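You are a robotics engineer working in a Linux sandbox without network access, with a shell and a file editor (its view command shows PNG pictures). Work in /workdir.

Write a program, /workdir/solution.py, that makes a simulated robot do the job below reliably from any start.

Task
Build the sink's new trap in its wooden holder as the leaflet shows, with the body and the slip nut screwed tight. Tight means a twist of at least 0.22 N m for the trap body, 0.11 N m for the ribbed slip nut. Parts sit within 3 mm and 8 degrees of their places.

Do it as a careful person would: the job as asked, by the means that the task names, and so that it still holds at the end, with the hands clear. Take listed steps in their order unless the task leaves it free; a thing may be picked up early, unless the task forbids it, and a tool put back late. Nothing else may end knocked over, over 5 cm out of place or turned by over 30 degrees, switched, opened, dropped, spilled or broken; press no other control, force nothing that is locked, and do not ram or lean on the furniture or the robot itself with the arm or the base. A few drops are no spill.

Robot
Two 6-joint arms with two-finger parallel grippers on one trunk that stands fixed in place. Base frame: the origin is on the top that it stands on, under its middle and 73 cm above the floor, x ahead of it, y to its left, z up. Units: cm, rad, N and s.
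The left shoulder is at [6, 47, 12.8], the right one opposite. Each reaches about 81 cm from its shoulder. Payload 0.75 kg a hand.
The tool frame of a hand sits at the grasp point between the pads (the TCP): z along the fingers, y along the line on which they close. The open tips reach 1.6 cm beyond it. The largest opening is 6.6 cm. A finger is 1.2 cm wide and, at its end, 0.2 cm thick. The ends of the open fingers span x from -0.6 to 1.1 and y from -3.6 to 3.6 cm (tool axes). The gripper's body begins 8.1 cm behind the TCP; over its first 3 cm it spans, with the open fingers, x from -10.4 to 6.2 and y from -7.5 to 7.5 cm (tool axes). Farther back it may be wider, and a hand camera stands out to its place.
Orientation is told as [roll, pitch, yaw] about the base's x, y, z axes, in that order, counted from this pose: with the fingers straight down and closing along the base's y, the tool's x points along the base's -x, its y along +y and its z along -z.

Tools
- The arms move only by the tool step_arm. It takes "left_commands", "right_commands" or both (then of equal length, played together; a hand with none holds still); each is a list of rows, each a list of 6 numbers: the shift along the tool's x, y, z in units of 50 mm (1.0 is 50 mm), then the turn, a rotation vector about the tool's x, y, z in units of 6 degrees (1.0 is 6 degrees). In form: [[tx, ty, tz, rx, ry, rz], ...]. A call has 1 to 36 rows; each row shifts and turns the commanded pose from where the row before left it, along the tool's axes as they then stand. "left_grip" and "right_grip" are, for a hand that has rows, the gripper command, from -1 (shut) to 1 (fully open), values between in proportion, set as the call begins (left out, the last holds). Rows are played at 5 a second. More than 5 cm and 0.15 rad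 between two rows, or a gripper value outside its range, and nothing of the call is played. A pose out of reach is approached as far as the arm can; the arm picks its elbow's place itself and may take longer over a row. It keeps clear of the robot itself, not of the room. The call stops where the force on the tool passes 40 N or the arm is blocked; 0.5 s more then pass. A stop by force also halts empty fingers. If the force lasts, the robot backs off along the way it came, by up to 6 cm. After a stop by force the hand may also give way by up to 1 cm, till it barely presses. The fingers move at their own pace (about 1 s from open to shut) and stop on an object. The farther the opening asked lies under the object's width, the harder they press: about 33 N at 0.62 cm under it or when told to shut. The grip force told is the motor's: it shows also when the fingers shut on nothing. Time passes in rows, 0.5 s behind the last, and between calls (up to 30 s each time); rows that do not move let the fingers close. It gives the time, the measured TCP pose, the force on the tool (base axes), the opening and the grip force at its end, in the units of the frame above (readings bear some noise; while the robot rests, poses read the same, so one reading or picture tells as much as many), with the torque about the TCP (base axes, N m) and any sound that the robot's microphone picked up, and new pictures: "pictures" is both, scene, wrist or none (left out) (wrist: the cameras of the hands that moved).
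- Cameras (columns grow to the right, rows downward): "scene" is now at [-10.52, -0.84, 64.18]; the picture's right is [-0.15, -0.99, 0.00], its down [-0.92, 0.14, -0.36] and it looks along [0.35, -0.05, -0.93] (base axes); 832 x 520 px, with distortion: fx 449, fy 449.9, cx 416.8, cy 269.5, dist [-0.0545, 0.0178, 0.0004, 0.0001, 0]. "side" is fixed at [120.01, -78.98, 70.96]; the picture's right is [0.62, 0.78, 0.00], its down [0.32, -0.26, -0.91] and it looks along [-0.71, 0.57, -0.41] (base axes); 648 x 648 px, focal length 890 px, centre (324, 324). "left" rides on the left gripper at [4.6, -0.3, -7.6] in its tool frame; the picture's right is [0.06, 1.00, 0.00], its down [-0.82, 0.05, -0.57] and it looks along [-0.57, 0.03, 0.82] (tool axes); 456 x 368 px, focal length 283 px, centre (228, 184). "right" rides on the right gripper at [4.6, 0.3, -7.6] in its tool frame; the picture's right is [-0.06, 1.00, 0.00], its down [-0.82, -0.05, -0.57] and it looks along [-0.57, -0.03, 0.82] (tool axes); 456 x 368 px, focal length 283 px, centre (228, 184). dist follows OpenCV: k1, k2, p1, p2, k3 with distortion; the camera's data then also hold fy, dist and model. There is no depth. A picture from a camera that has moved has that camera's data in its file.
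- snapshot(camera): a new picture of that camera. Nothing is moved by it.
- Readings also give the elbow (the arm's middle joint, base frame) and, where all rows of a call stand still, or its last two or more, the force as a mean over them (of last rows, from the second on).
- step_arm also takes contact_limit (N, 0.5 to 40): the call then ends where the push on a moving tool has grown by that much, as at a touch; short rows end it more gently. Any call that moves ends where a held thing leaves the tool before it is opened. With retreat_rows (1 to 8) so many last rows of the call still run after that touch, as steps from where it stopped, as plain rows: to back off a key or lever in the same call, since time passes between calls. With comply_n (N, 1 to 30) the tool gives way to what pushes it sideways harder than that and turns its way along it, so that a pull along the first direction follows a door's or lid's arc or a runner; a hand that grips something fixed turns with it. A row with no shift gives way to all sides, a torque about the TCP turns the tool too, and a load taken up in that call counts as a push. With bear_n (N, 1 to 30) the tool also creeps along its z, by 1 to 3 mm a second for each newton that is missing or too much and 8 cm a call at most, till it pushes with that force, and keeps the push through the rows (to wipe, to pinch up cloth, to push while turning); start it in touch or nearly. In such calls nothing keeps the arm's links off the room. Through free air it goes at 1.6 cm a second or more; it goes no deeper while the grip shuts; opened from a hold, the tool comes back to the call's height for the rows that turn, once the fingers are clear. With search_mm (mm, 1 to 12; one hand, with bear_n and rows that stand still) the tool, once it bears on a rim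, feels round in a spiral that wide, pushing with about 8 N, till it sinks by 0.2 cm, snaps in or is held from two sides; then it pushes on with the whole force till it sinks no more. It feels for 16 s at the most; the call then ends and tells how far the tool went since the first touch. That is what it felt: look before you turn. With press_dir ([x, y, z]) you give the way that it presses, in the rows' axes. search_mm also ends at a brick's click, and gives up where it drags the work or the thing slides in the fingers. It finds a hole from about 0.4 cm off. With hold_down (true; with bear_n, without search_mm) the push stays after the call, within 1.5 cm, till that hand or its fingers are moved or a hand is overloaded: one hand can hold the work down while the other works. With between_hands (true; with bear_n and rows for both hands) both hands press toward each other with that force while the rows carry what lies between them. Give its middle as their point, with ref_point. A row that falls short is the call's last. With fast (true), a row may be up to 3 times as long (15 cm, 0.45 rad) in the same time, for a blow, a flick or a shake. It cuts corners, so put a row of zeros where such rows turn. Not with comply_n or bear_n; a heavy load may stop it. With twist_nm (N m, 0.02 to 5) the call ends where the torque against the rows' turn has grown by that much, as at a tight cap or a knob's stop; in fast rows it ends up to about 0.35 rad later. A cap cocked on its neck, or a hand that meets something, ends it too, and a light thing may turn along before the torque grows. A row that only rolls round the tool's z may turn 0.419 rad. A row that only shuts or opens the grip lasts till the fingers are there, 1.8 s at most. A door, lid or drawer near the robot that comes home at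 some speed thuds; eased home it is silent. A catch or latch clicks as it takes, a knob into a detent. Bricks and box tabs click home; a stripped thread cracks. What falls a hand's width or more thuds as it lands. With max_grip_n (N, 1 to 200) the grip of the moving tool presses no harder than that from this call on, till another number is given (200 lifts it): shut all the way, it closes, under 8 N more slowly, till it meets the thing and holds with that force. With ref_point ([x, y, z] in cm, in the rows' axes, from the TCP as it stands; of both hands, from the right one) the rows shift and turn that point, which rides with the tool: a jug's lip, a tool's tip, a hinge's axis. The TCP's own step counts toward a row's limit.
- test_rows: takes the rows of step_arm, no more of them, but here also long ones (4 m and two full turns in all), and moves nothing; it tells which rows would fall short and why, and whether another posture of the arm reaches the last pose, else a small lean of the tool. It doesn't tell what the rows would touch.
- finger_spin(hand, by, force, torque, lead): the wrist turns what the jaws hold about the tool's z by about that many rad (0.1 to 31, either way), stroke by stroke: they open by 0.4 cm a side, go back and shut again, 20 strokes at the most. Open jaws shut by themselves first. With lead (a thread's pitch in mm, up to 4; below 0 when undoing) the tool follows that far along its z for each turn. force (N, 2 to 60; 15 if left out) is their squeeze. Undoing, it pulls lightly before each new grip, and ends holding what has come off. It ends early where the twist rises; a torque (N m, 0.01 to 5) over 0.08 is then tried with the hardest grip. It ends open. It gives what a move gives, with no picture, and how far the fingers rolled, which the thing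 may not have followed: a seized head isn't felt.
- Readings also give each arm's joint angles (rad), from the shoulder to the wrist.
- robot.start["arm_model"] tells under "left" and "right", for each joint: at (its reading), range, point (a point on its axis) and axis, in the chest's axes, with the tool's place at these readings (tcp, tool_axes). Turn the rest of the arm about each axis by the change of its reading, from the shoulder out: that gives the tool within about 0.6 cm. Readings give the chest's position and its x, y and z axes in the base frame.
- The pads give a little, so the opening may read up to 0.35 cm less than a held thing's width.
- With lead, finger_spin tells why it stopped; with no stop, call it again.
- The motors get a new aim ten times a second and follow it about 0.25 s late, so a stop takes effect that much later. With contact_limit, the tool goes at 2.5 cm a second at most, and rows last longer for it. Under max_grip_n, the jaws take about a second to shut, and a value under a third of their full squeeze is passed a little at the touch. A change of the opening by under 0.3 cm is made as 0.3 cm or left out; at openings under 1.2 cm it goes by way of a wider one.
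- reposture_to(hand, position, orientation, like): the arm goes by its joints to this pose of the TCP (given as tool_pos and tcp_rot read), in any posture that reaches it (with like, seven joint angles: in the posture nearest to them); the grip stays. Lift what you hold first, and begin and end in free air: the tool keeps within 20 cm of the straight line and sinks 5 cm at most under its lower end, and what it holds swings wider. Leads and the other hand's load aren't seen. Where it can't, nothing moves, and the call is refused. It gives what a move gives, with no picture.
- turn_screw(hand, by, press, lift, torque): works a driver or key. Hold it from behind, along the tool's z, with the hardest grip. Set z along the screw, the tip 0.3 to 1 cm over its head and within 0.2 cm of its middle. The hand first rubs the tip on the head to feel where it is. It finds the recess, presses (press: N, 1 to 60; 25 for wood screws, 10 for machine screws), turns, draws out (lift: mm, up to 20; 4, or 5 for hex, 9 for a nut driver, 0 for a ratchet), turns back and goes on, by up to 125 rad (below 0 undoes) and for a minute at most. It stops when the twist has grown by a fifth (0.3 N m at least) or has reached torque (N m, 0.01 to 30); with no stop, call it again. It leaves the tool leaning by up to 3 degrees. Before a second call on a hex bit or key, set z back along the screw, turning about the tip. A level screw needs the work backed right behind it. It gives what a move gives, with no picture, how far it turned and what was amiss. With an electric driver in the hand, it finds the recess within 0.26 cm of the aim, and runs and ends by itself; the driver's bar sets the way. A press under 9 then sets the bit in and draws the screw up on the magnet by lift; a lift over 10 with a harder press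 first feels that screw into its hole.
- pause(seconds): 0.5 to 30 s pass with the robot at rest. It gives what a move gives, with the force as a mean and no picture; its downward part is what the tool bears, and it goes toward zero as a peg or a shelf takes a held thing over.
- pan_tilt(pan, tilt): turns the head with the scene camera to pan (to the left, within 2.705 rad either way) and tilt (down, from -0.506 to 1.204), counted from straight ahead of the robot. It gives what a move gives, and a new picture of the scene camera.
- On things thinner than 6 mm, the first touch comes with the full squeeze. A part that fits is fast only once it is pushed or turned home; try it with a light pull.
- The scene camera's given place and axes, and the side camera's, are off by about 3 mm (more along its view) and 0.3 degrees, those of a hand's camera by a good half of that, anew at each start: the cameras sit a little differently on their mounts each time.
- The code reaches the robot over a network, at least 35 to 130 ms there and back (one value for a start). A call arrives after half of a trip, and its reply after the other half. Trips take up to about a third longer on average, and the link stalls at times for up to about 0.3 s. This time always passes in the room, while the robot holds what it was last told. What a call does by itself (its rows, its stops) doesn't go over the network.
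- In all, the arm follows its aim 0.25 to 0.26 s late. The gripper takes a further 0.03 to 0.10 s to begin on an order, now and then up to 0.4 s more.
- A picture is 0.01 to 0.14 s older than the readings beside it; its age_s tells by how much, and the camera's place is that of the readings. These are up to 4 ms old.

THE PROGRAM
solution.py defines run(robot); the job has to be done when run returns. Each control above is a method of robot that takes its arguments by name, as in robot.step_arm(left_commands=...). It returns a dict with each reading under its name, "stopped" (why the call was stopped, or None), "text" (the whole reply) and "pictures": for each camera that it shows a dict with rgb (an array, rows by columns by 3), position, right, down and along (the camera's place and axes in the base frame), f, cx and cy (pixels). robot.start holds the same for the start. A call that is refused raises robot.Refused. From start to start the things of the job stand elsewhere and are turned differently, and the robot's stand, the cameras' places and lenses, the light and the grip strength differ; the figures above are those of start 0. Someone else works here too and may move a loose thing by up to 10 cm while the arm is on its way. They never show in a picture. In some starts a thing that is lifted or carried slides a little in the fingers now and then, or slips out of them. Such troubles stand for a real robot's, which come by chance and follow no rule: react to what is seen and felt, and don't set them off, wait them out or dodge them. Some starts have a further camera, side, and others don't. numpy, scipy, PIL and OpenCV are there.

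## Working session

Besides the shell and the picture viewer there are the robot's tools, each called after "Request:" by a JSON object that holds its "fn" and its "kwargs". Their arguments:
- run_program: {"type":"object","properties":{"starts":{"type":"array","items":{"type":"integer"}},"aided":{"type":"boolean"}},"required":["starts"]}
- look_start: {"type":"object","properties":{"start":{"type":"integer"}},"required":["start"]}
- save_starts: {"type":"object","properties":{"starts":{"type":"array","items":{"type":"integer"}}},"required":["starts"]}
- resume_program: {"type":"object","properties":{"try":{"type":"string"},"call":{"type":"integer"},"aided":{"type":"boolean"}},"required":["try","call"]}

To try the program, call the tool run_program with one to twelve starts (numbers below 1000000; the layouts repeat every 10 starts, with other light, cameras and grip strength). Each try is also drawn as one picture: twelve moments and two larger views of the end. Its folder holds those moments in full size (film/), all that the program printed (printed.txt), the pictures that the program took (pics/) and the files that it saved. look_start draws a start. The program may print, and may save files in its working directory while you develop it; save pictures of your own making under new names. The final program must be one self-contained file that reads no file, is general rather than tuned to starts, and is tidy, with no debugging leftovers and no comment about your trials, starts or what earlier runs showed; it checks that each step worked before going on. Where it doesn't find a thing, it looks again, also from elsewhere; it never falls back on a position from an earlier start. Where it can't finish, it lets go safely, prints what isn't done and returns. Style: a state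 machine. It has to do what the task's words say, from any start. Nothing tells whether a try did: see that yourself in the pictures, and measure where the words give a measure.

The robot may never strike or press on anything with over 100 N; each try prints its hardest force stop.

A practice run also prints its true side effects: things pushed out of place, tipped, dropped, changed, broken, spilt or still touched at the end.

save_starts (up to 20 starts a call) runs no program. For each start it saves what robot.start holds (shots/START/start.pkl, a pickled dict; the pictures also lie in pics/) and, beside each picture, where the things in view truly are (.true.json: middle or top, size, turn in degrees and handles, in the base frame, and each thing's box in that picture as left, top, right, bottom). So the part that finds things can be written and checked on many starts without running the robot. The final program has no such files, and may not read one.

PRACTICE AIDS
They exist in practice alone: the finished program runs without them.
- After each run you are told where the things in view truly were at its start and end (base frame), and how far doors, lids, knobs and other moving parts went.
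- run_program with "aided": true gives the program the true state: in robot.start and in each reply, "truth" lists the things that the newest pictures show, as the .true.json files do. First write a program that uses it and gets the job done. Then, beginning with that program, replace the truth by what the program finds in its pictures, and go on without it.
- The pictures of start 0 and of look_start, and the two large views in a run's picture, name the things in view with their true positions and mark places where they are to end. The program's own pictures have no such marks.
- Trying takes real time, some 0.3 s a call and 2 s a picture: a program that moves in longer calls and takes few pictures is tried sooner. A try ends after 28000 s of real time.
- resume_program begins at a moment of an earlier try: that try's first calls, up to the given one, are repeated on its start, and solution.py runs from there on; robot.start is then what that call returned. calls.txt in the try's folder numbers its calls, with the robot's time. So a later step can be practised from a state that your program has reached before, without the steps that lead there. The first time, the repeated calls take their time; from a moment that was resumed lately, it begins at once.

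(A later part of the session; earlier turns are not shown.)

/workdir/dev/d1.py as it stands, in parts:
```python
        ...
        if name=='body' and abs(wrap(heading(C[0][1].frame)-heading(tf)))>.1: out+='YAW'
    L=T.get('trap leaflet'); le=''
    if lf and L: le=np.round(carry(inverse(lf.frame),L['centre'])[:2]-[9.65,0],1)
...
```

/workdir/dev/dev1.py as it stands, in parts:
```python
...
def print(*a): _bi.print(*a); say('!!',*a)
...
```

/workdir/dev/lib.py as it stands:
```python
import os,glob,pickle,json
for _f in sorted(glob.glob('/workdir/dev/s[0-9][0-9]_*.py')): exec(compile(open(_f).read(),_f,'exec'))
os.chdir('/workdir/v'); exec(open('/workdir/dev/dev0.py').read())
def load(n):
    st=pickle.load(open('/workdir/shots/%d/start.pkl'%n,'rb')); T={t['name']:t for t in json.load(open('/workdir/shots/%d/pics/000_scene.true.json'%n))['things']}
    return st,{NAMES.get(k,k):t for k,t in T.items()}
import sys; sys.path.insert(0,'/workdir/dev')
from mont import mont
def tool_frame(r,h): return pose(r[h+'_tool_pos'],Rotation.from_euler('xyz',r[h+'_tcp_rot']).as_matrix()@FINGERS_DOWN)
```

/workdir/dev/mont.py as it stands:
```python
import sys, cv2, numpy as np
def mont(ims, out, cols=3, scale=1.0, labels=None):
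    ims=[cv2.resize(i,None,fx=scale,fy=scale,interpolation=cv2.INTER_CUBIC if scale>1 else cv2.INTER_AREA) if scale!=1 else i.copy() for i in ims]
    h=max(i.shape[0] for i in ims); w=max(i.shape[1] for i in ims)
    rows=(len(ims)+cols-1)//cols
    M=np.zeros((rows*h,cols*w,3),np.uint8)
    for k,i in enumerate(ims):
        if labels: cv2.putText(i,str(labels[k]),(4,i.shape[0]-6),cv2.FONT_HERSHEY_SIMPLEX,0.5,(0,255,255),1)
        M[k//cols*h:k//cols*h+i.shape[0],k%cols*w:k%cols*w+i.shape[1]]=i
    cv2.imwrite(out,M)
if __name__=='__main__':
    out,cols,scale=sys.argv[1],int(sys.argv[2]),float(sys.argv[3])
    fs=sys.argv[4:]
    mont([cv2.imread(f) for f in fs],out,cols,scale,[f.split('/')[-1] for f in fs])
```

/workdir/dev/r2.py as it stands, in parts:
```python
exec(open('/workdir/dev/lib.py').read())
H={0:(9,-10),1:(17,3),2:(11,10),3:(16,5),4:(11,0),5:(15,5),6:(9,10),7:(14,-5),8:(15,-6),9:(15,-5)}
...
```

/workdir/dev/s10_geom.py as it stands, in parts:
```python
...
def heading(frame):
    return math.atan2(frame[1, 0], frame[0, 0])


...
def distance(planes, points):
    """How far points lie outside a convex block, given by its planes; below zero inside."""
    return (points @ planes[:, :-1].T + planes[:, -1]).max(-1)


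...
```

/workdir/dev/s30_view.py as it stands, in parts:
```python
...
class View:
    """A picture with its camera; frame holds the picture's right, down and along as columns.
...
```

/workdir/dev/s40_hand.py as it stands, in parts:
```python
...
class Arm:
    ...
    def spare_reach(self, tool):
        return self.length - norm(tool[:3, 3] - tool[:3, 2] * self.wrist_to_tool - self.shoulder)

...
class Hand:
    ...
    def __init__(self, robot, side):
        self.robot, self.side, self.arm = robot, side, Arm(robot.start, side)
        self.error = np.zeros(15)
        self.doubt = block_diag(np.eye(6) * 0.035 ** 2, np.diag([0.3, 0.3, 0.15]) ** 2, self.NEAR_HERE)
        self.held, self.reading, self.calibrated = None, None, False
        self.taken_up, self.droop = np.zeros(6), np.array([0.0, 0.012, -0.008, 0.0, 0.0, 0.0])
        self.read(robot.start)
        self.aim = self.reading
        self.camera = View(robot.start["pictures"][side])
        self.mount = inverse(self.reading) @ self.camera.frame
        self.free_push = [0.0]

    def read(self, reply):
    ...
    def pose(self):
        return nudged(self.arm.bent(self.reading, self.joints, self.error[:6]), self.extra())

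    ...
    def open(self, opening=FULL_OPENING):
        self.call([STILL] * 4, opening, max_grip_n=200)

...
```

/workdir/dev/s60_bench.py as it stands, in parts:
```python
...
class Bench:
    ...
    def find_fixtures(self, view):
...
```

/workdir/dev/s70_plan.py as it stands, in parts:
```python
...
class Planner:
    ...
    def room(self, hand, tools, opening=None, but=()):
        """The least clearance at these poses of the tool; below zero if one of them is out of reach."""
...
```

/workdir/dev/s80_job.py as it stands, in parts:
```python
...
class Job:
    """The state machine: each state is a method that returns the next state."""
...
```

```bash
cd /workdir/runs; cat 038_start6/log.txt | cut -c1-230; grep -v -E "look|lower|roll [01]" 038_start2/log.txt | cut -c1-190
```

```text
== cup survey call 0 t 0 real 0 cpu 1 left  
      move l reach 21 z 26 roll -0.0 sag [1.6 0.7 0.3] [0.2 0.2 0.6] miss [ 1.  -0.8  1.5]
      route None to [ 24. -36.  26.] 0.0s
!! setback while at survey (cup): no clear way
== cup recover call 1 t 3 real 3 cpu 2 left  true [22.9, -7.6] z0.0 yaw -85.0 tilt 0
      move l reach 21 z 28 roll 0.0 sag [-1.5  0.4 -2.6] [0.2 0.4 0.2] miss [0.5 0.3 0.2]
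      rise 1.5 reach 21: [ 0.3  0.5 15.2] [0.1 0.  0. ]
== cup choose call 2 t 4 real 4 cpu 2 left  true [22.9, -7.6] z0.0 yaw -85.0 tilt 0
== cup find call 2 t 4 real 4 cpu 2 left  true [22.9, -7.6] z0.0 yaw -85.0 tilt 0
      route None to [ 24. -36.  26.] 0.0s
!! setback while at find (cup): no clear way
== cup recover call 2 t 4 real 4 cpu 2 left  true [22.9, -7.6] z0.0 yaw -85.0 tilt 0
      move l reach 21 z 29 roll -0.0 sag [-1.1  0.2 -2.7] [0.3 0.4 0.2] miss [ 0.2 -0.2 -0.1]
      rise 1.5 reach 21: [ 0.3 -0.1 14.9] [0.1 0.1 0. ]
== cup choose call 3 t 6 real 5 cpu 2 left  true [22.9, -7.6] z0.0 yaw -85.0 tilt 0
== cup find call 3 t 6 real 5 cpu 2 left  true [22.9, -7.6] z0.0 yaw -85.0 tilt 0
      move l reach 21 z 26 roll -0.0 sag [ 1.6 -0.7  0.1] [ 0.5 -0.1 -0.1] miss [-0.4 -0.6  0.2]
      route None to [ 24. -36.  26.] 0.0s
!! setback while at find (cup): no clear way
== cup recover call 4 t 7 real 6 cpu 2 left  true [22.9, -7.6] z0.0 yaw -85.0 tilt 0
      move l reach 21 z 28 roll -0.0 sag [-1.9 -0.4 -2.4] [ 0.3  0.3 -0. ] miss [-0.5  0.2  0.2]
      rise 1.5 reach 21: [-0.5 -0.1 15.2] [-0.   0.2 -0.1]
== cup choose call 5 t 8 real 7 cpu 2 left  true [22.9, -7.6] z0.0 yaw -85.0 tilt 0
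== cup find call 5 t 8 real 7 cpu 2 left  true [22.9, -7.6] z0.0 yaw -85.0 tilt 0
      route None to [ 24. -36.  26.] 0.0s
!! setback while at find (cup): no clear way
== cup recover call 5 t 8 real 7 cpu 2 left  true [22.9, -7.6] z0.0 yaw -85.0 tilt 0
      move l reach 21 z 29 roll -0.0 sag [-1.8 -0.4 -2.5] [ 0.3  0.2 -0.1] miss [-0.1 -0.  -0.1]
      rise 1.5 reach 21: [-0.1 -0.1 14.9] [ 0.  -0.  -0.1]
== cup choose call 6 t 9 real 8 cpu 2 left  true [22.9, -7.6] z0.0 yaw -85.0 tilt 0
== cup find call 6 t 9 real 8 cpu 2 left  true [22.9, -7.6] z0.0 yaw -85.0 tilt 0
      move l reach 21 z 26 roll 0.0 sag [ 1.6 -1.6  1. ] [ 0.3  0.  -0.4] miss [ 0.2 -0.6  0.9]
      route None to [ 24. -36.  26.] 0.0s
!! setback while at find (cup): no clear way
== cup recover call 7 t 10 real 8 cpu 2 left  true [22.9, -7.6] z0.0 yaw -85.0 tilt 0
END todo ['cup', 'seal', 'body', 'pipe', 'washer', 'nut', 'fitting'] setbacks {'cup': 5} calls 7 t 10 real 8
== cup survey call 0 t 0 real 0 cpu 0 left  
      scan 1 ['cup', 'seal', 'body', 'pipe', 'washer', 'nut', 'fitting'] -> holder [11.3  9.8 -0. ] 0.60 rest [20.3 33.  -0. ] 0.64 washer [ 3.2 21.6 -0. ] 0.84 body [ 3.5 30.2 -0. ] 0.84 cu
== cup choose call 3 t 8 real 15 cpu 9 left  true [21.5, 21.4] z0.0 yaw -66.0 tilt 0
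      mount True [ 4.64 -0.13 -7.36]
      move l reach 33 z 15 roll -0.6 sag [-2.3  0.5 -8.2] [ 1.1  1.6 -0.1] miss [-0.7 -0.3  1.3]
== cup pick call 14 t 31 real 33 cpu 11 left est [21.93 21.11  0.  ] 0.0deg true [21.5, 21.4] z0.0 yaw -66.0 tilt 0
      yaw True 55.3
      shut w5.59
      move l reach 31 z 13 roll -0.0 sag [ -4.4   1.9 -10.3] [ 1.   1.7 -0.3] miss [ 0.6  0.1 -2.4]
      rise 6.5 reach 31: [ 0.5  0.4 62.6] [ 0.1  0.2 -0.4]
== cup place call 33 t 57 real 57 cpu 12 left  true [21.9, 21.4] z6.3 yaw -58.0 tilt 0
      move l reach 38 z 12 roll -0.0 sag [-4.9  6.  -8.1] [1.2 1.3 0.4] miss [ 2.5  1.1 -2.1]
      land (0.0 0.9 18.5|2) (-0.3 0.4 15.1|0) (-0.3 -0.3 13.3|3) (0.0 -0.1 12.0|3) (0.0 -0.1 11.8|8)
      pocket -0.09 98.2/7.81|9 101.1/7.84|9 103.7/7.87|12 106.9/7.90|12 105.3/7.89|6 102.6/7.86|10 99.8/7.84|12 96.6/7.80|9 93.8/7.72|10 91.1/7.49|3
      land (0.0 -0.3 11.9|9) (0.1 -0.3 12.2|9) (-0.0 -0.4 12.5|12) (-0.0 -0.6 12.7|12) (0.1 -0.6 12.6|6) (0.0 -0.7 12.3|10) (0.1 -1.0 12.1|12) (0.0 -0.9 11.7|9) (-0.1 -0.7 10.9|10) (0.1 -1.0
== cup check call 60 t 84 real 94 cpu 13 left  true [11.0, 10.0] z0.6 yaw -89.0 tilt 0
      move l reach 38 z 13 roll -0.1 sag [ -4.7   3.6 -12.5] [ 1.1  2.  -0. ] miss [ 0.5 -0.2  1.9]
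      rise 4.5 reach 38: [ 0.2  0.4 46.9] [ 0.1 -0.3 -0. ]
== seal choose call 63 t 88 real 98 cpu 13 left est [-0.01  0.01  0.64] 0.2deg true [11.0, 10.0] z0.6 yaw -89.0 tilt 0
== seal pick call 64 t 88 real 98 cpu 13 left est [20.53 33.33  1.2 ] 0.0deg true [20.1, 33.6] z1.2 yaw -100.0 tilt 0
      open 1.40 w1.36
      shut w0.29
      rise 6.5 reach 19: [-0.7  2.  65.4] [-0.6 -0.1 -0.1]
== seal place call 80 t 115 real 122 cpu 14 left  true [20.2, 33.9] z7.7 yaw -101.0 tilt 1
      land (-0.4 0.5 4.8|2) (-0.1 -0.2 2.5|2) (-0.1 -0.3 0.6|4) (1.0 -0.9 0.2|9)
== seal check call 92 t 132 real 142 cpu 14 left  true [11.0, 10.0] z6.6 yaw -166.0 tilt 1
      open 2.60 w2.58
      rise 3.0 reach 38: [-1.5  0.3 31.8] [0.1 0.  0.1]
      rise 2.0 reach 38: [-0.6 -0.  17.7] [-0.   0.1 -0. ]
      darkness 0.94
== body choose call 97 t 139 real 149 cpu 14 left est [-0.04 -0.05  5.19] 0.1deg true [11.0, 10.0] z5.2 yaw -166.0 tilt 0
== body pick call 98 t 139 real 149 cpu 14 left est [ 3.45 30.24 -0.  ] 0.0deg true [4.4, 30.7] z0.0 yaw -10.0 tilt 0
      shut w3.94
      rise 6.5 reach 17: [-0.8 -0.9 62.8] [ 0.1  0.1 -0.1]
== body place call 114 t 162 real 171 cpu 15 left  true [4.4, 30.8] z6.3 yaw -10.0 tilt 0
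      move l reach 38 z 17 roll -0.2 sag [-3.8  0.2 -5.7] [1.2 1.  0.3] miss [-0.2 -1.8  3.2]
      land (0.2 -0.1 1.3|6) (0.2 -0.7 1.2|7)
== body screw call 124 t 174 real 188 cpu 16 left  true [12.2, 9.8] z6.3 yaw -5.0 tilt 1
== body regrip call 126 t 179 real 195 cpu 16 left  true [10.2, 9.0] z6.2 yaw -129.0 tilt 0
      move l reach 38 z 16 roll -2.4 sag [ -3.4   1.9 -15.3] [1.2 2.  0.1] miss [ 0.8 -0.5 -2. ]
      rise 1.5 reach 38: [ 0.6  0.7 13. ] [ 0.1 -0.2 -0.1]
      shut w3.98
== body screw call 135 t 195 real 213 cpu 16 left  true [10.1, 9.0] z6.2 yaw -129.0 tilt 1
== body regrip call 139 t 205 real 234 cpu 16 left  true [12.0, 9.0] z5.9 yaw -43.0 tilt 1
      move l reach 38 z 16 roll -2.4 sag [ -3.6   2.1 -12.5] [1.2 2.2 0.1] miss [ 0.5 -0.2  2.2]
      rise 1.5 reach 38: [ 0.2  0.5 17.2] [ 0.   0.2 -0.1]
      shut w3.98
== body screw call 148 t 220 real 250 cpu 17 left  true [11.9, 9.1] z6.0 yaw -43.0 tilt 0
== body regrip call 152 t 233 real 273 cpu 17 left  true [11.9, 10.9] z5.8 yaw 43.0 tilt 1
      move l reach 38 z 15 roll -2.4 sag [ -2.5   2.4 -12.4] [1.4 2.1 0.1] miss [ 0.6 -1.2  0.6]
      rise 1.5 reach 38: [ 1.2  0.4 15.6] [ 0.2 -0.1 -0.1]
      shut w3.98
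== body screw call 161 t 248 real 286 cpu 17 left  true [11.9, 10.9] z5.8 yaw 43.0 tilt 0
      STOP 165 stopped in row 10 (left hand): the torque grew by the amount asked; the commanded pose is now the measured one
!! body: twist 0.49 N m
== body check call 168 t 266 real 317 cpu 17 left  true [9.9, 10.4] z5.6 yaw 163.0 tilt 1
      move l reach 38 z 18 roll -1.8 sag [-1.  -0.8 -7.1] [-0.   1.2  0.2] miss [-3.  -1.5  5.8]
      rise 4.5 reach 38: [ 1.  -3.2 50.8] [-1.4 -1.   0. ]
== pipe choose call 171 t 270 real 321 cpu 17 left est [-0.    0.    5.63] 0.1deg true [9.8, 10.4] z5.6 yaw 164.0 tilt 0
== pipe pick call 172 t 270 real 322 cpu 17 left est [23.42 -7.83  0.  ] 0.0deg true [23.1, -7.6] z0.0 yaw -167.0 tilt 0
      shut w3.06
      rise 6.5 reach 58: [ 1.4 -0.8 63.5] [-0.3  0.4  0. ]
== pipe place call 189 t 299 real 344 cpu 18 left  true [23.0, -7.8] z6.4 yaw -167.0 tilt 0
      move l reach 37 z 22 roll -0.1 sag [ 2.3 -1.3 -0.8] [0.  0.4 0.6] miss [-1.8 -0.   1. ]
      land (0.4 0.1 27.4|2) (0.3 -0.1 24.2|2) (-0.2 -0.9 21.5|3) (-0.6 -0.1 18.4|2) (-0.6 -0.6 16.7|3) (-0.5 1.0 12.7|2) (-0.0 0.0 10.2|2) (-0.1 -0.6 5.3|3) (-0.0 1.1 0.4|4) (-0.0 0.4 0.4|6)
== pipe check call 208 t 321 real 376 cpu 18 left  true [11.0, 10.0] z10.2 yaw 176.0 tilt 0
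      move l reach 37 z 23 roll -0.1 sag [-0.1 -0.6 -8.6] [-0.1  1.1  0.6] miss [-0.1  0.1 -2.3]
      rise 6.0 reach 38: [-0.1 -0.1 57.7] [ 0.1 -0.1  0.2]
== washer choose call 211 t 326 real 383 cpu 18 left est [-0.01 -0.02 10.25] 0.2deg true [11.0, 10.0] z10.2 yaw 176.0 tilt 0
== washer pick call 212 t 326 real 384 cpu 19 left est [ 3.15 21.9  -0.  ] 0.0deg true [2.8, 22.1] z0.0 yaw 19.0 tilt 0
      shut w4.06
      rise 6.5 reach 25: [ 1.1  0.2 63. ] [ 0.   0.2 -0.1]
== washer place call 228 t 354 real 412 cpu 19 left  true [2.8, 22.1] z6.3 yaw 19.0 tilt 0
      move l reach 38 z 23 roll -0.1 sag [-1.4 -0.7 -1.2] [-0.  -0.1  0.6] miss [-1.   2.   1.6]
      land (-0.4 0.3 51.6|2) (-0.3 -0.5 50.4|2) (-0.5 0.8 47.2|2) (-0.4 0.7 45.7|2) (-0.4 0.0 40.6|2) (-0.5 0.1 35.1|3) (-0.6 -0.1 29.0|2) (-0.4 0.5 23.9|2) (-0.5 0.2 18.7|2) (-0.4 -0.3 13.9
== washer check call 252 t 387 real 459 cpu 21 left  true [11.0, 10.0] z12.4 yaw -59.0 tilt 0
      move l reach 38 z 22 roll -0.1 sag [-1.1  0.4 -6.4] [0.1 1.3 0.4] miss [0.7 2.1 2.1]
      rise 7.5 reach 38: [-1.9  1.  77.1] [-0.1  0.3 -0.2]
== nut choose call 255 t 391 real 463 cpu 21 left est [ 0.   -0.04 12.4 ] 0.2deg true [11.0, 10.0] z12.4 yaw -59.0 tilt 0
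      move l reach 21 z 26 roll -0.0 sag [-4.2 -1.4 -4. ] [-1.   0.2 -0. ] miss [-2.9  1.6 -3.4]
      mount True [ 4.43  0.2  -7.67]
      move r reach 55 z 15 roll -1.0 sag [-1.4  0.6 -7. ] [-1.2  1.1  0.5] miss [ 1.3  1.  -0.8]
      grip right lean 0.50 roll -0.5 0.1s
== nut pick call 267 t 417 real 492 cpu 25 right est [  4.7  -23.11  -0.  ] 0.0deg true [4.5, -22.9] z0.0 yaw 102.0 tilt 0
      move r reach 23 z 9 roll -0.5 sag [ 0.7 -4.6 -0.9] [-1.4  0.5 -0.1] miss [ 4.3 -2.7 -3.1]
      shut w5.08
      move r reach 24 z 9 roll -0.6 sag [-5.7 -4.7 -7.3] [-1.6  1.3 -0.6] miss [ 0.6 -2.6 -2.3]
      rise 6.5 reach 23: [-2.5 -0.3 62.7] [-0.2  0.2 -0.8]
== nut place call 282 t 443 real 521 cpu 26 right  true [4.8, -23.2] z6.3 yaw 101.0 tilt 0
      move r reach 57 z 24 roll -0.1 sag [ 2.  -1.1 -6.4] [-1.2  1.3 -0.1] miss [-2.6  2.7  5.1]
      land (1.0 0.3 43.8|2) (0.6 0.8 40.8|2) (0.7 0.4 34.8|2) (0.1 -1.6 27.0|2) (0.3 0.2 27.6|0) (0.8 1.1 25.3|2) (0.8 0.3 20.7|3) (1.0 -1.2 13.9|2) (0.4 0.2 9.8|2) (0.1 -0.4 4.8|2) (0.0 0.3
== nut regrip call 308 t 476 real 576 cpu 27 right  true [11.1, 10.2] z12.1 yaw 114.0 tilt 1
      move r reach 57 z 25 roll -0.1 sag [  1.    1.1 -18.5] [-1.3  2.1  0. ] miss [-1.6  0.4  8.4]
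      rise 7.5 reach 57: [ 0.3  1.7 83.4] [ 0.1 -1.4  0.4]
      move r reach 21 z 26 roll -0.0 sag [0.1 1.5 2. ] [-0.4 -0.7 -0.1] miss [-1.9  3.4  1.4]
      move l reach 38 z 21 roll 2.4 sag [-1.7  0.8  1.3] [ 0.2 -0.3  0.4] miss [-1.4 -2.6  1.3]
      shut w5.12
== nut screw call 324 t 512 real 612 cpu 28 left  true [11.0, 10.0] z12.1 yaw 114.0 tilt 0
== nut regrip call 328 t 522 real 632 cpu 28 left  true [10.9, 10.0] z11.9 yaw -160.0 tilt 1
      move l reach 37 z 16 roll -2.4 sag [-0.6  0.7 -6.7] [0.3 1.  0.5] miss [ 0.5 -1.3 -0.9]
      rise 1.5 reach 38: [ 1.3  0.3 14.1] [0.1 0.2 0.1]
      shut w5.11
== nut screw call 337 t 536 real 644 cpu 29 left  true [11.0, 10.0] z11.9 yaw -160.0 tilt 0
== nut regrip call 341 t 546 real 661 cpu 29 left  true [11.1, 10.0] z11.6 yaw -75.0 tilt 1
      move l reach 37 z 16 roll -2.4 sag [-1.4 -0.2 -9.5] [0.  0.9 0.4] miss [-0.8  0.3 -3.1]
      rise 1.5 reach 37: [-0.4 -0.7 11.9] [-0.2 -0.1  0. ]
      shut w5.08
== nut screw call 351 t 562 real 674 cpu 29 left  true [10.9, 10.1] z11.6 yaw -75.0 tilt 1
== nut regrip call 355 t 573 real 693 cpu 29 left  true [11.0, 10.0] z11.4 yaw 11.0 tilt 0
      move l reach 37 z 16 roll -2.4 sag [-1.1  0.2 -9.8] [0.1 1.1 0.4] miss [ 0.2 -0.2 -1.2]
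      rise 1.5 reach 38: [ 0.2  0.2 13.8] [-0.   0.2  0. ]
      shut w5.04
== nut screw call 364 t 587 real 705 cpu 30 left  true [11.0, 10.0] z11.4 yaw 10.0 tilt 0
== nut regrip call 368 t 604 real 744 cpu 30 left  true [11.0, 10.2] z11.2 yaw 96.0 tilt 1
      move l reach 37 z 16 roll -2.4 sag [-3.8  0.6 -8.9] [0.3 0.9 0.4] miss [0.1 2.7 0.5]
      rise 1.5 reach 38: [-2.7  0.5 15.5] [ 0.2 -0.1 -0.1]
      shut w5.08
== nut screw call 377 t 619 real 760 cpu 30 left  true [10.9, 10.0] z11.2 yaw 96.0 tilt 0
      STOP 378 stopped in row 3 (left hand): the torque grew by the amount asked; the commanded pose is now the measured one
!! nut: twist 0.40 N m
== nut check call 381 t 623 real 769 cpu 30 left  true [11.0, 10.0] z11.2 yaw 90.0 tilt 0
      move l reach 37 z 23 roll 2.2 sag [ 0.3  0.3 -6.3] [0.  1.  0.2] miss [ 0.1 -1.2  3.1]
      rise 9.0 reach 38: [ 1.2 -0.1 93.1] [-0.2  0.1 -0.1]
== fitting choose call 384 t 627 real 775 cpu 30 left est [ 0.04 -0.   11.16] 0.2deg true [11.0, 10.0] z11.2 yaw 90.0 tilt 0
      move l reach 21 z 26 roll -0.0 sag [-1.4 -1.5 -1.3] [-0.7 -0.1  0.6] miss [-2.2  0.6 -2.7]
      grip right lean 0.50 roll -1.0 0.0s
== fitting pick call 386 t 633 real 780 cpu 31 right est [ 15.76 -29.31  -0.  ] 0.0deg true [15.6, -29.1] z0.0 yaw -6.0 tilt 0
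      STOP 388 stopped in row 7 (right hand): the arm was blocked (upper arm on something outside); the commanded pose is now the measured one
      move r reach 20 z 18 roll -0.5 sag [0. 0. 0.] [0. 0. 0.] miss [ 43.2 -38.5  71.9]
!! setback while at pick (fitting): stopped in row 7 (right hand): the arm was blocked (upper arm on something outside); the commanded pose is now the measured one
== fitting recover call 388 t 637 real 783 cpu 31 right est [ 15.76 -29.31  -0.  ] 0.0deg true [15.6, -29.1] z0.0 yaw -6.0 tilt 0
      move r reach 20 z 20 roll -0.6 sag [-0.9 -0.4  0.6] [-0.1  0.1 -0.2] miss [-0.5  1.6  2.7]
      rise 1.5 reach 20: [ 0.8  1.5 17.7] [ 0.8  0.1 -0.1]
== fitting choose call 389 t 638 real 784 cpu 31 right est [ 0.04 -0.   11.16] 0.2deg true [11.0, 10.0] z11.2 yaw 90.0 tilt 0
      grip right lean 0.50 roll -1.0 0.0s
== fitting pick call 390 t 638 real 784 cpu 31 right est [ 15.76 -29.31  -0.  ] 0.0deg true [15.6, -29.1] z0.0 yaw -6.0 tilt 0
      STOP 392 stopped in row 3 (right hand): the arm was blocked (upper arm on something outside); the commanded pose is now the measured one
      move r reach 20 z 18 roll -0.6 sag [0. 0. 0.] [0. 0. 0.] miss [ 47.5 -40.4  75.5]
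!! setback while at pick (fitting): stopped in row 3 (right hand): the arm was blocked (upper arm on something outside); the commanded pose is now the measured one
== fitting recover call 392 t 641 real 786 cpu 31 right est [ 15.76 -29.31  -0.  ] 0.0deg true [15.6, -29.1] z0.0 yaw -6.0 tilt 0
      move r reach 20 z 20 roll -0.6 sag [-1.1  1.3 -1. ] [0.1 0.4 0.1] miss [-1.6  1.5 -0.9]
      rise 1.5 reach 20: [-0.1  2.2 14.1] [0.4 0.4 0.3]
== fitting choose call 393 t 642 real 787 cpu 31 right est [ 0.04 -0.   11.16] 0.2deg true [11.0, 10.0] z11.2 yaw 90.0 tilt 0
      grip right lean 0.50 roll -1.0 0.0s
== fitting pick call 394 t 642 real 788 cpu 31 right est [ 15.76 -29.31  -0.  ] 0.0deg true [15.6, -29.1] z0.0 yaw -6.0 tilt 0
      STOP 396 stopped in row 4 (right hand): the arm was blocked (upper arm on something outside); the commanded pose is now the measured one
      move r reach 20 z 18 roll -0.7 sag [0. 0. 0.] [0. 0. 0.] miss [ 51.  -43.2  72.2]
!! setback while at pick (fitting): stopped in row 4 (right hand): the arm was blocked (upper arm on something outside); the commanded pose is now the measured one
== fitting recover call 396 t 645 real 790 cpu 31 right est [ 15.76 -29.31  -0.  ] 0.0deg true [15.6, -29.1] z0.0 yaw -6.0 tilt 0
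      move r reach 20 z 20 roll -0.7 sag [-0.7  0.1 -0.8] [-0.2  0.3 -0.1] miss [ 0.6  0.  -0.1]
      rise 1.5 reach 20: [ 0.5 -0.4 14.9] [-0.1 -0.  -0.1]
== fitting choose call 397 t 646 real 791 cpu 31 right est [ 0.04 -0.   11.16] 0.2deg true [11.0, 10.0] z11.2 yaw 90.0 tilt 0
      grip right lean 0.50 roll -1.0 0.0s
== fitting pick call 398 t 646 real 792 cpu 31 right est [ 15.76 -29.31  -0.  ] 0.0deg true [15.6, -29.1] z0.0 yaw -6.0 tilt 0
      STOP 400 stopped in row 3 (right hand): the arm was blocked (upper arm on something outside); the commanded pose is now the measured one
      move r reach 20 z 18 roll -0.7 sag [0. 0. 0.] [0. 0. 0.] miss [ 55.1 -49.4  72.9]
!! setback while at pick (fitting): stopped in row 3 (right hand): the arm was blocked (upper arm on something outside); the commanded pose is now the measured one
== fitting recover call 400 t 649 real 795 cpu 31 right est [ 15.76 -29.31  -0.  ] 0.0deg true [15.6, -29.1] z0.0 yaw -6.0 tilt 0
      move r reach 20 z 20 roll -0.7 sag [0.9 1.5 0.7] [0.4 0.3 0. ] miss [0.3 2.1 1.3]
      rise 1.5 reach 20: [ 1.6  1.4 16.3] [0.6 0.1 0.1]
== fitting choose call 401 t 650 real 796 cpu 31 right est [ 0.04 -0.   11.16] 0.2deg true [11.0, 10.0] z11.2 yaw 90.0 tilt 0
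      grip right lean 0.50 roll -1.0 0.0s
== fitting pick call 402 t 650 real 796 cpu 31 right est [ 15.76 -29.31  -0.  ] 0.0deg true [15.6, -29.1] z0.0 yaw -6.0 tilt 0
      STOP 404 stopped in row 3 (right hand): the arm was blocked; the commanded pose is now the measured one
      move r reach 20 z 18 roll -0.8 sag [0. 0. 0.] [0. 0. 0.] miss [ 56.8 -49.8  75.6]
!! setback while at pick (fitting): stopped in row 3 (right hand): the arm was blocked; the commanded pose is now the measured one
== fitting recover call 404 t 653 real 799 cpu 31 right est [ 15.76 -29.31  -0.  ] 0.0deg true [15.6, -29.1] z0.0 yaw -6.0 tilt 0
END todo ['fitting'] setbacks {'fitting': 5} calls 404 t 653 real 799
```

View /workdir/runs/038_start2/film.png

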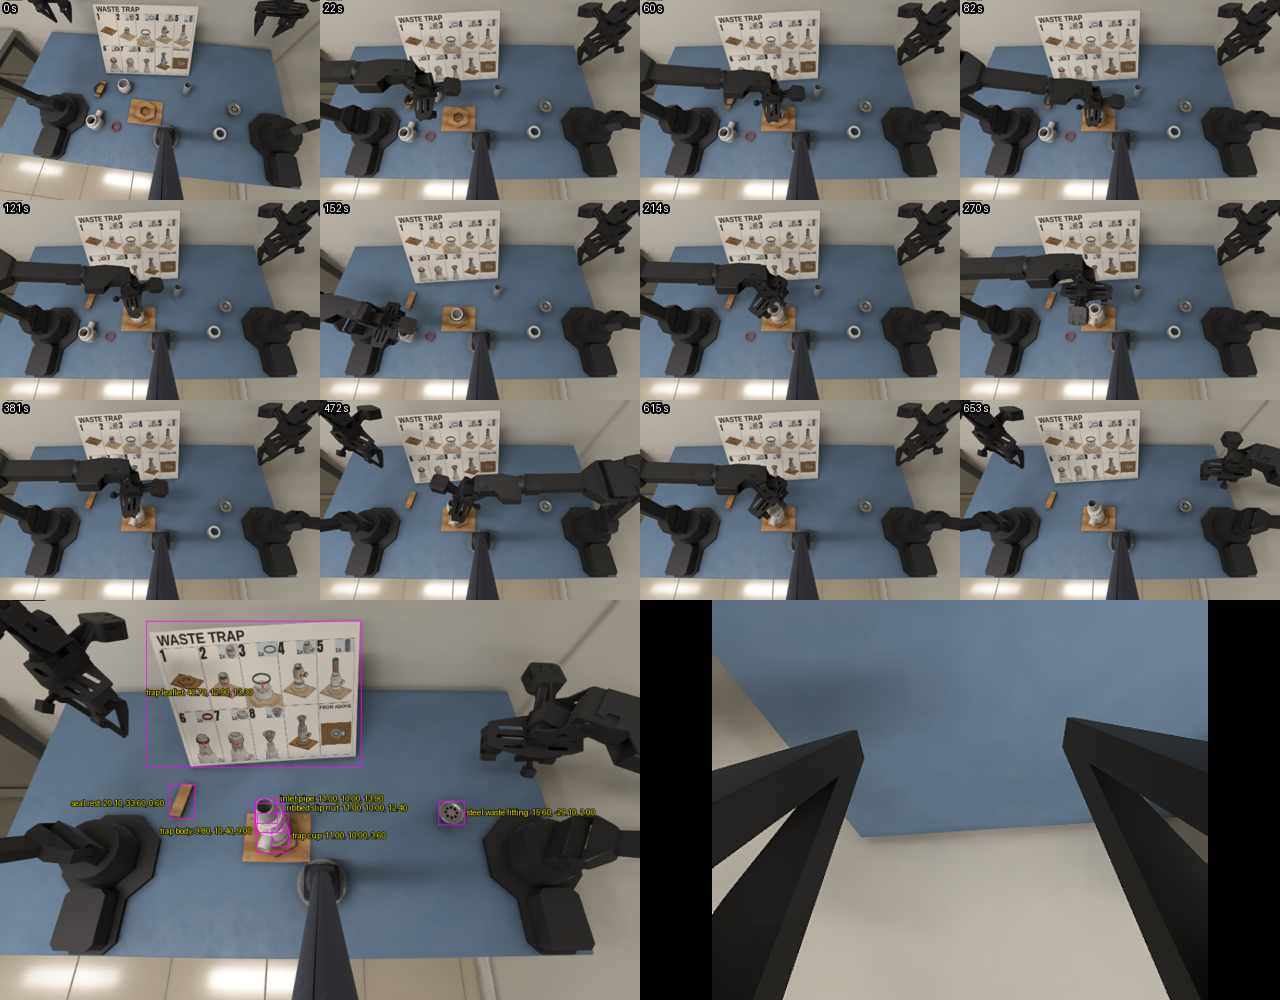

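```bash
cd /workdir/dev; cat > r3.py <<'E'
exec(open('/workdir/dev/lib.py').read())
class R: pass
for n in range(20):
    st,T=load(n); r=R(); r.start=st; job=Job(r); b=job.bench
    b.find_fixtures(View(st['pictures']['scene']))
    def edge(p,d):
        t=0
        while distance(b.table,np.array(p)+t*np.array(d))<0 and t<100: t+=0.5
        return t
    L=[x for x in b.fixed if x.name=='leaflet']
    print(n,'table y+ %.0f y- %.0f x+ %.0f x- %.0f'%(edge((6,0),(0,1)),edge((6,0),(0,-1)),edge((0,-30),(1,0)),edge((0,-30),(-1,0))),'holder',b.things['holder'].frame[:2,3] if 'holder' in b.things else None,'leaf',(L[0].frame[:2,3],round(math.degrees(heading(L[0].frame)))) if L else None, T.get('trap leaflet',{}).get('centre'),
      [(h.pose[:3,3].round(0),round(job.planner.room(h,[h.pose]),1),round(h.arm.spare_reach(h.pose),1)) for h in job.hands])
E
python3 r3.py; python3 mont.py /workdir/v/m.jpg 4 0.55 $(for i in 0 1 2 3 4 5 6 7 8 9 12 16; do echo ../shots/$i/pics/000_scene.png; done)
```

```text
0 table y+ 50 y- 70 x+ 34 x- 25 holder [ 9.02 -9.91] leaf (array([-11.5,  -7. ]), 177) None [(array([32., 14., 21.]), np.float64(4.0), 9.4), (array([ 33., -11.,  26.]), np.float64(4.0), 4.8)]
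1 table y+ 70 y- 47 x+ 60 x- 5 holder [16.05  4.86] leaf (array([28. , 13.5]), 0) [37.6, 14.2, 13.3] [(array([32., 15., 21.]), np.float64(1.9), 9.8), (array([ 31., -16.,  21.]), np.float64(4.0), 11.2)]
2 table y+ 74 y- 49 x+ 56 x- 14 holder [11.36  9.87] leaf (array([31.5, 12.5]), 3) [40.7, 12.9, 13.3] [(array([40., 47., 23.]), np.float64(4.0), 15.0), (array([ 40., -34.,  24.]), np.float64(4.0), 12.4)]
3 table y+ 70 y- 52 x+ 61 x- 9 holder [16.06  5.06] leaf (array([40. ,  9.5]), 0) [49.5, 8.7, 13.3] [(array([36., 21., 21.]), np.float64(4.0), 11.1), (array([34., -9., 21.]), np.float64(4.0), 5.5)]
4 table y+ 54 y- 65 x+ 56 x- 14 holder [10.68 -0.05] leaf (array([30. , -3.5]), 0) [39.4, -2.7, 13.3] [(array([40., 47., 29.]), np.float64(4.0), 10.6), (array([ 30., -35.,  30.]), np.float64(4.0), 14.2)]
5 table y+ 70 y- 51 x+ 60 x- 9 holder [15.75  5.18] leaf (array([29., 13.]), 0) [39.1, 13.1, 13.3] [(array([31., 17., 28.]), np.float64(4.0), 7.6), (array([ 34., -10.,  24.]), np.float64(4.0), 4.7)]
6 table y+ 74 y- 48 x+ 34 x- 19 holder [9.24 9.87] leaf (array([-10.5,   8.5]), 177) None [(array([27., 38., 33.]), np.float64(4.0), 14.5), (array([29.,  1., 21.]), -1.0, 0.0)]
7 table y+ 54 y- 70 x+ 38 x- 30 holder [13.51 -4.96] leaf (array([-8.5,  3.5]), -174) None [(array([33., 13., 21.]), np.float64(4.0), 8.6), (array([ 36., -20.,  21.]), np.float64(4.0), 10.7)]
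8 table y+ 50 y- 70 x+ 60 x- 10 holder [15.36 -5.48] leaf (array([38.5,  0.5]), 3) None [(array([40., 47., 27.]), np.float64(4.0), 12.6), (array([ 40., -45.,  27.]), np.float64(4.0), 11.9)]
9 table y+ 52 y- 70 x+ 39 x- 28 holder [14.37 -5.19] leaf (array([ -7., -10.]), -177) None [(array([34., 10., 24.]), np.float64(4.0), 4.1), (array([ 31., -17.,  25.]), np.float64(4.0), 9.8)]
10 table y+ 52 y- 66 x+ 34 x- 22 holder [  8.91 -10.1 ] leaf (array([-12.,  -9.]), 177) None [(array([37., 20., 21.]), np.float64(4.0), 10.0), (array([ 32., -15.,  21.]), np.float64(4.0), 10.4)]
11 table y+ 70 y- 51 x+ 61 x- 8 holder [16.16  5.21] leaf (array([28.5, 14. ]), 0) [37.6, 14.2, 13.3] [(array([33., 13., 26.]), np.float64(4.0), 5.9), (array([ 32., -14.,  21.]), np.float64(2.7), 9.0)]
12 table y+ 74 y- 49 x+ 56 x- 12 holder [11.36 10.05] leaf (array([31.5, 13. ]), 3) [40.7, 12.9, 13.3] [(array([29., -1., 21.]), -1.0, 0.3), (array([ 33., -26.,  21.]), np.float64(4.0), 15.9)]
13 table y+ 70 y- 52 x+ 61 x- 8 holder [16.1  4.6] leaf (array([40.,  9.]), 0) [49.5, 8.7, 13.3] [(array([34., 24., 21.]), np.float64(4.0), 14.4), (array([35., -7., 21.]), np.float64(4.0), 3.3)]
14 table y+ 64 y- 57 x+ 56 x- 14 holder [10.79  0.11] leaf (array([30., -2.]), 0) None [(array([40., 47., 25.]), np.float64(4.0), 13.6), (array([ 32., -45.,  26.]), np.float64(4.0), 18.5)]
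15 table y+ 71 y- 49 x+ 62 x- 9 holder [16.21  5.38] leaf (array([30., 13.]), 0) [39.1, 13.1, 13.3] [(array([38., 18., 21.]), np.float64(1.9), 8.6), (array([ 32., -15.,  21.]), np.float64(3.1), 10.2)]
16 table y+ 75 y- 51 x+ 34 x- 22 holder [ 9.03 10.15] leaf (array([-10.5,  10. ]), 177) None [(array([32., 35., 28.]), np.float64(4.0), 14.5), (array([ 39., -47.,  20.]), np.float64(4.0), 17.1)]
17 table y+ 60 y- 69 x+ 39 x- 26 holder [14.39 -4.71] leaf (array([-7.5,  3.5]), -174) None [(array([32., 14., 21.]), np.float64(4.0), 9.6), (array([ 30., -19.,  25.]), np.float64(4.0), 11.3)]
18 table y+ 46 y- 70 x+ 62 x- 10 holder [16.01 -5.22] leaf (array([39.5,  0.5]), 3) None [(array([40., 47., 25.]), np.float64(4.0), 13.6), (array([ 36., -44.,  26.]), np.float64(4.0), 15.3)]
19 table y+ 38 y- 69 x+ 39 x- 22 holder [14.19 -4.41] leaf (array([ -7.5, -10. ]), -177) None [(array([38., 17., 21.]), np.float64(4.0), 8.3), (array([ 33., -13.,  21.]), np.float64(4.0), 8.6)]
```

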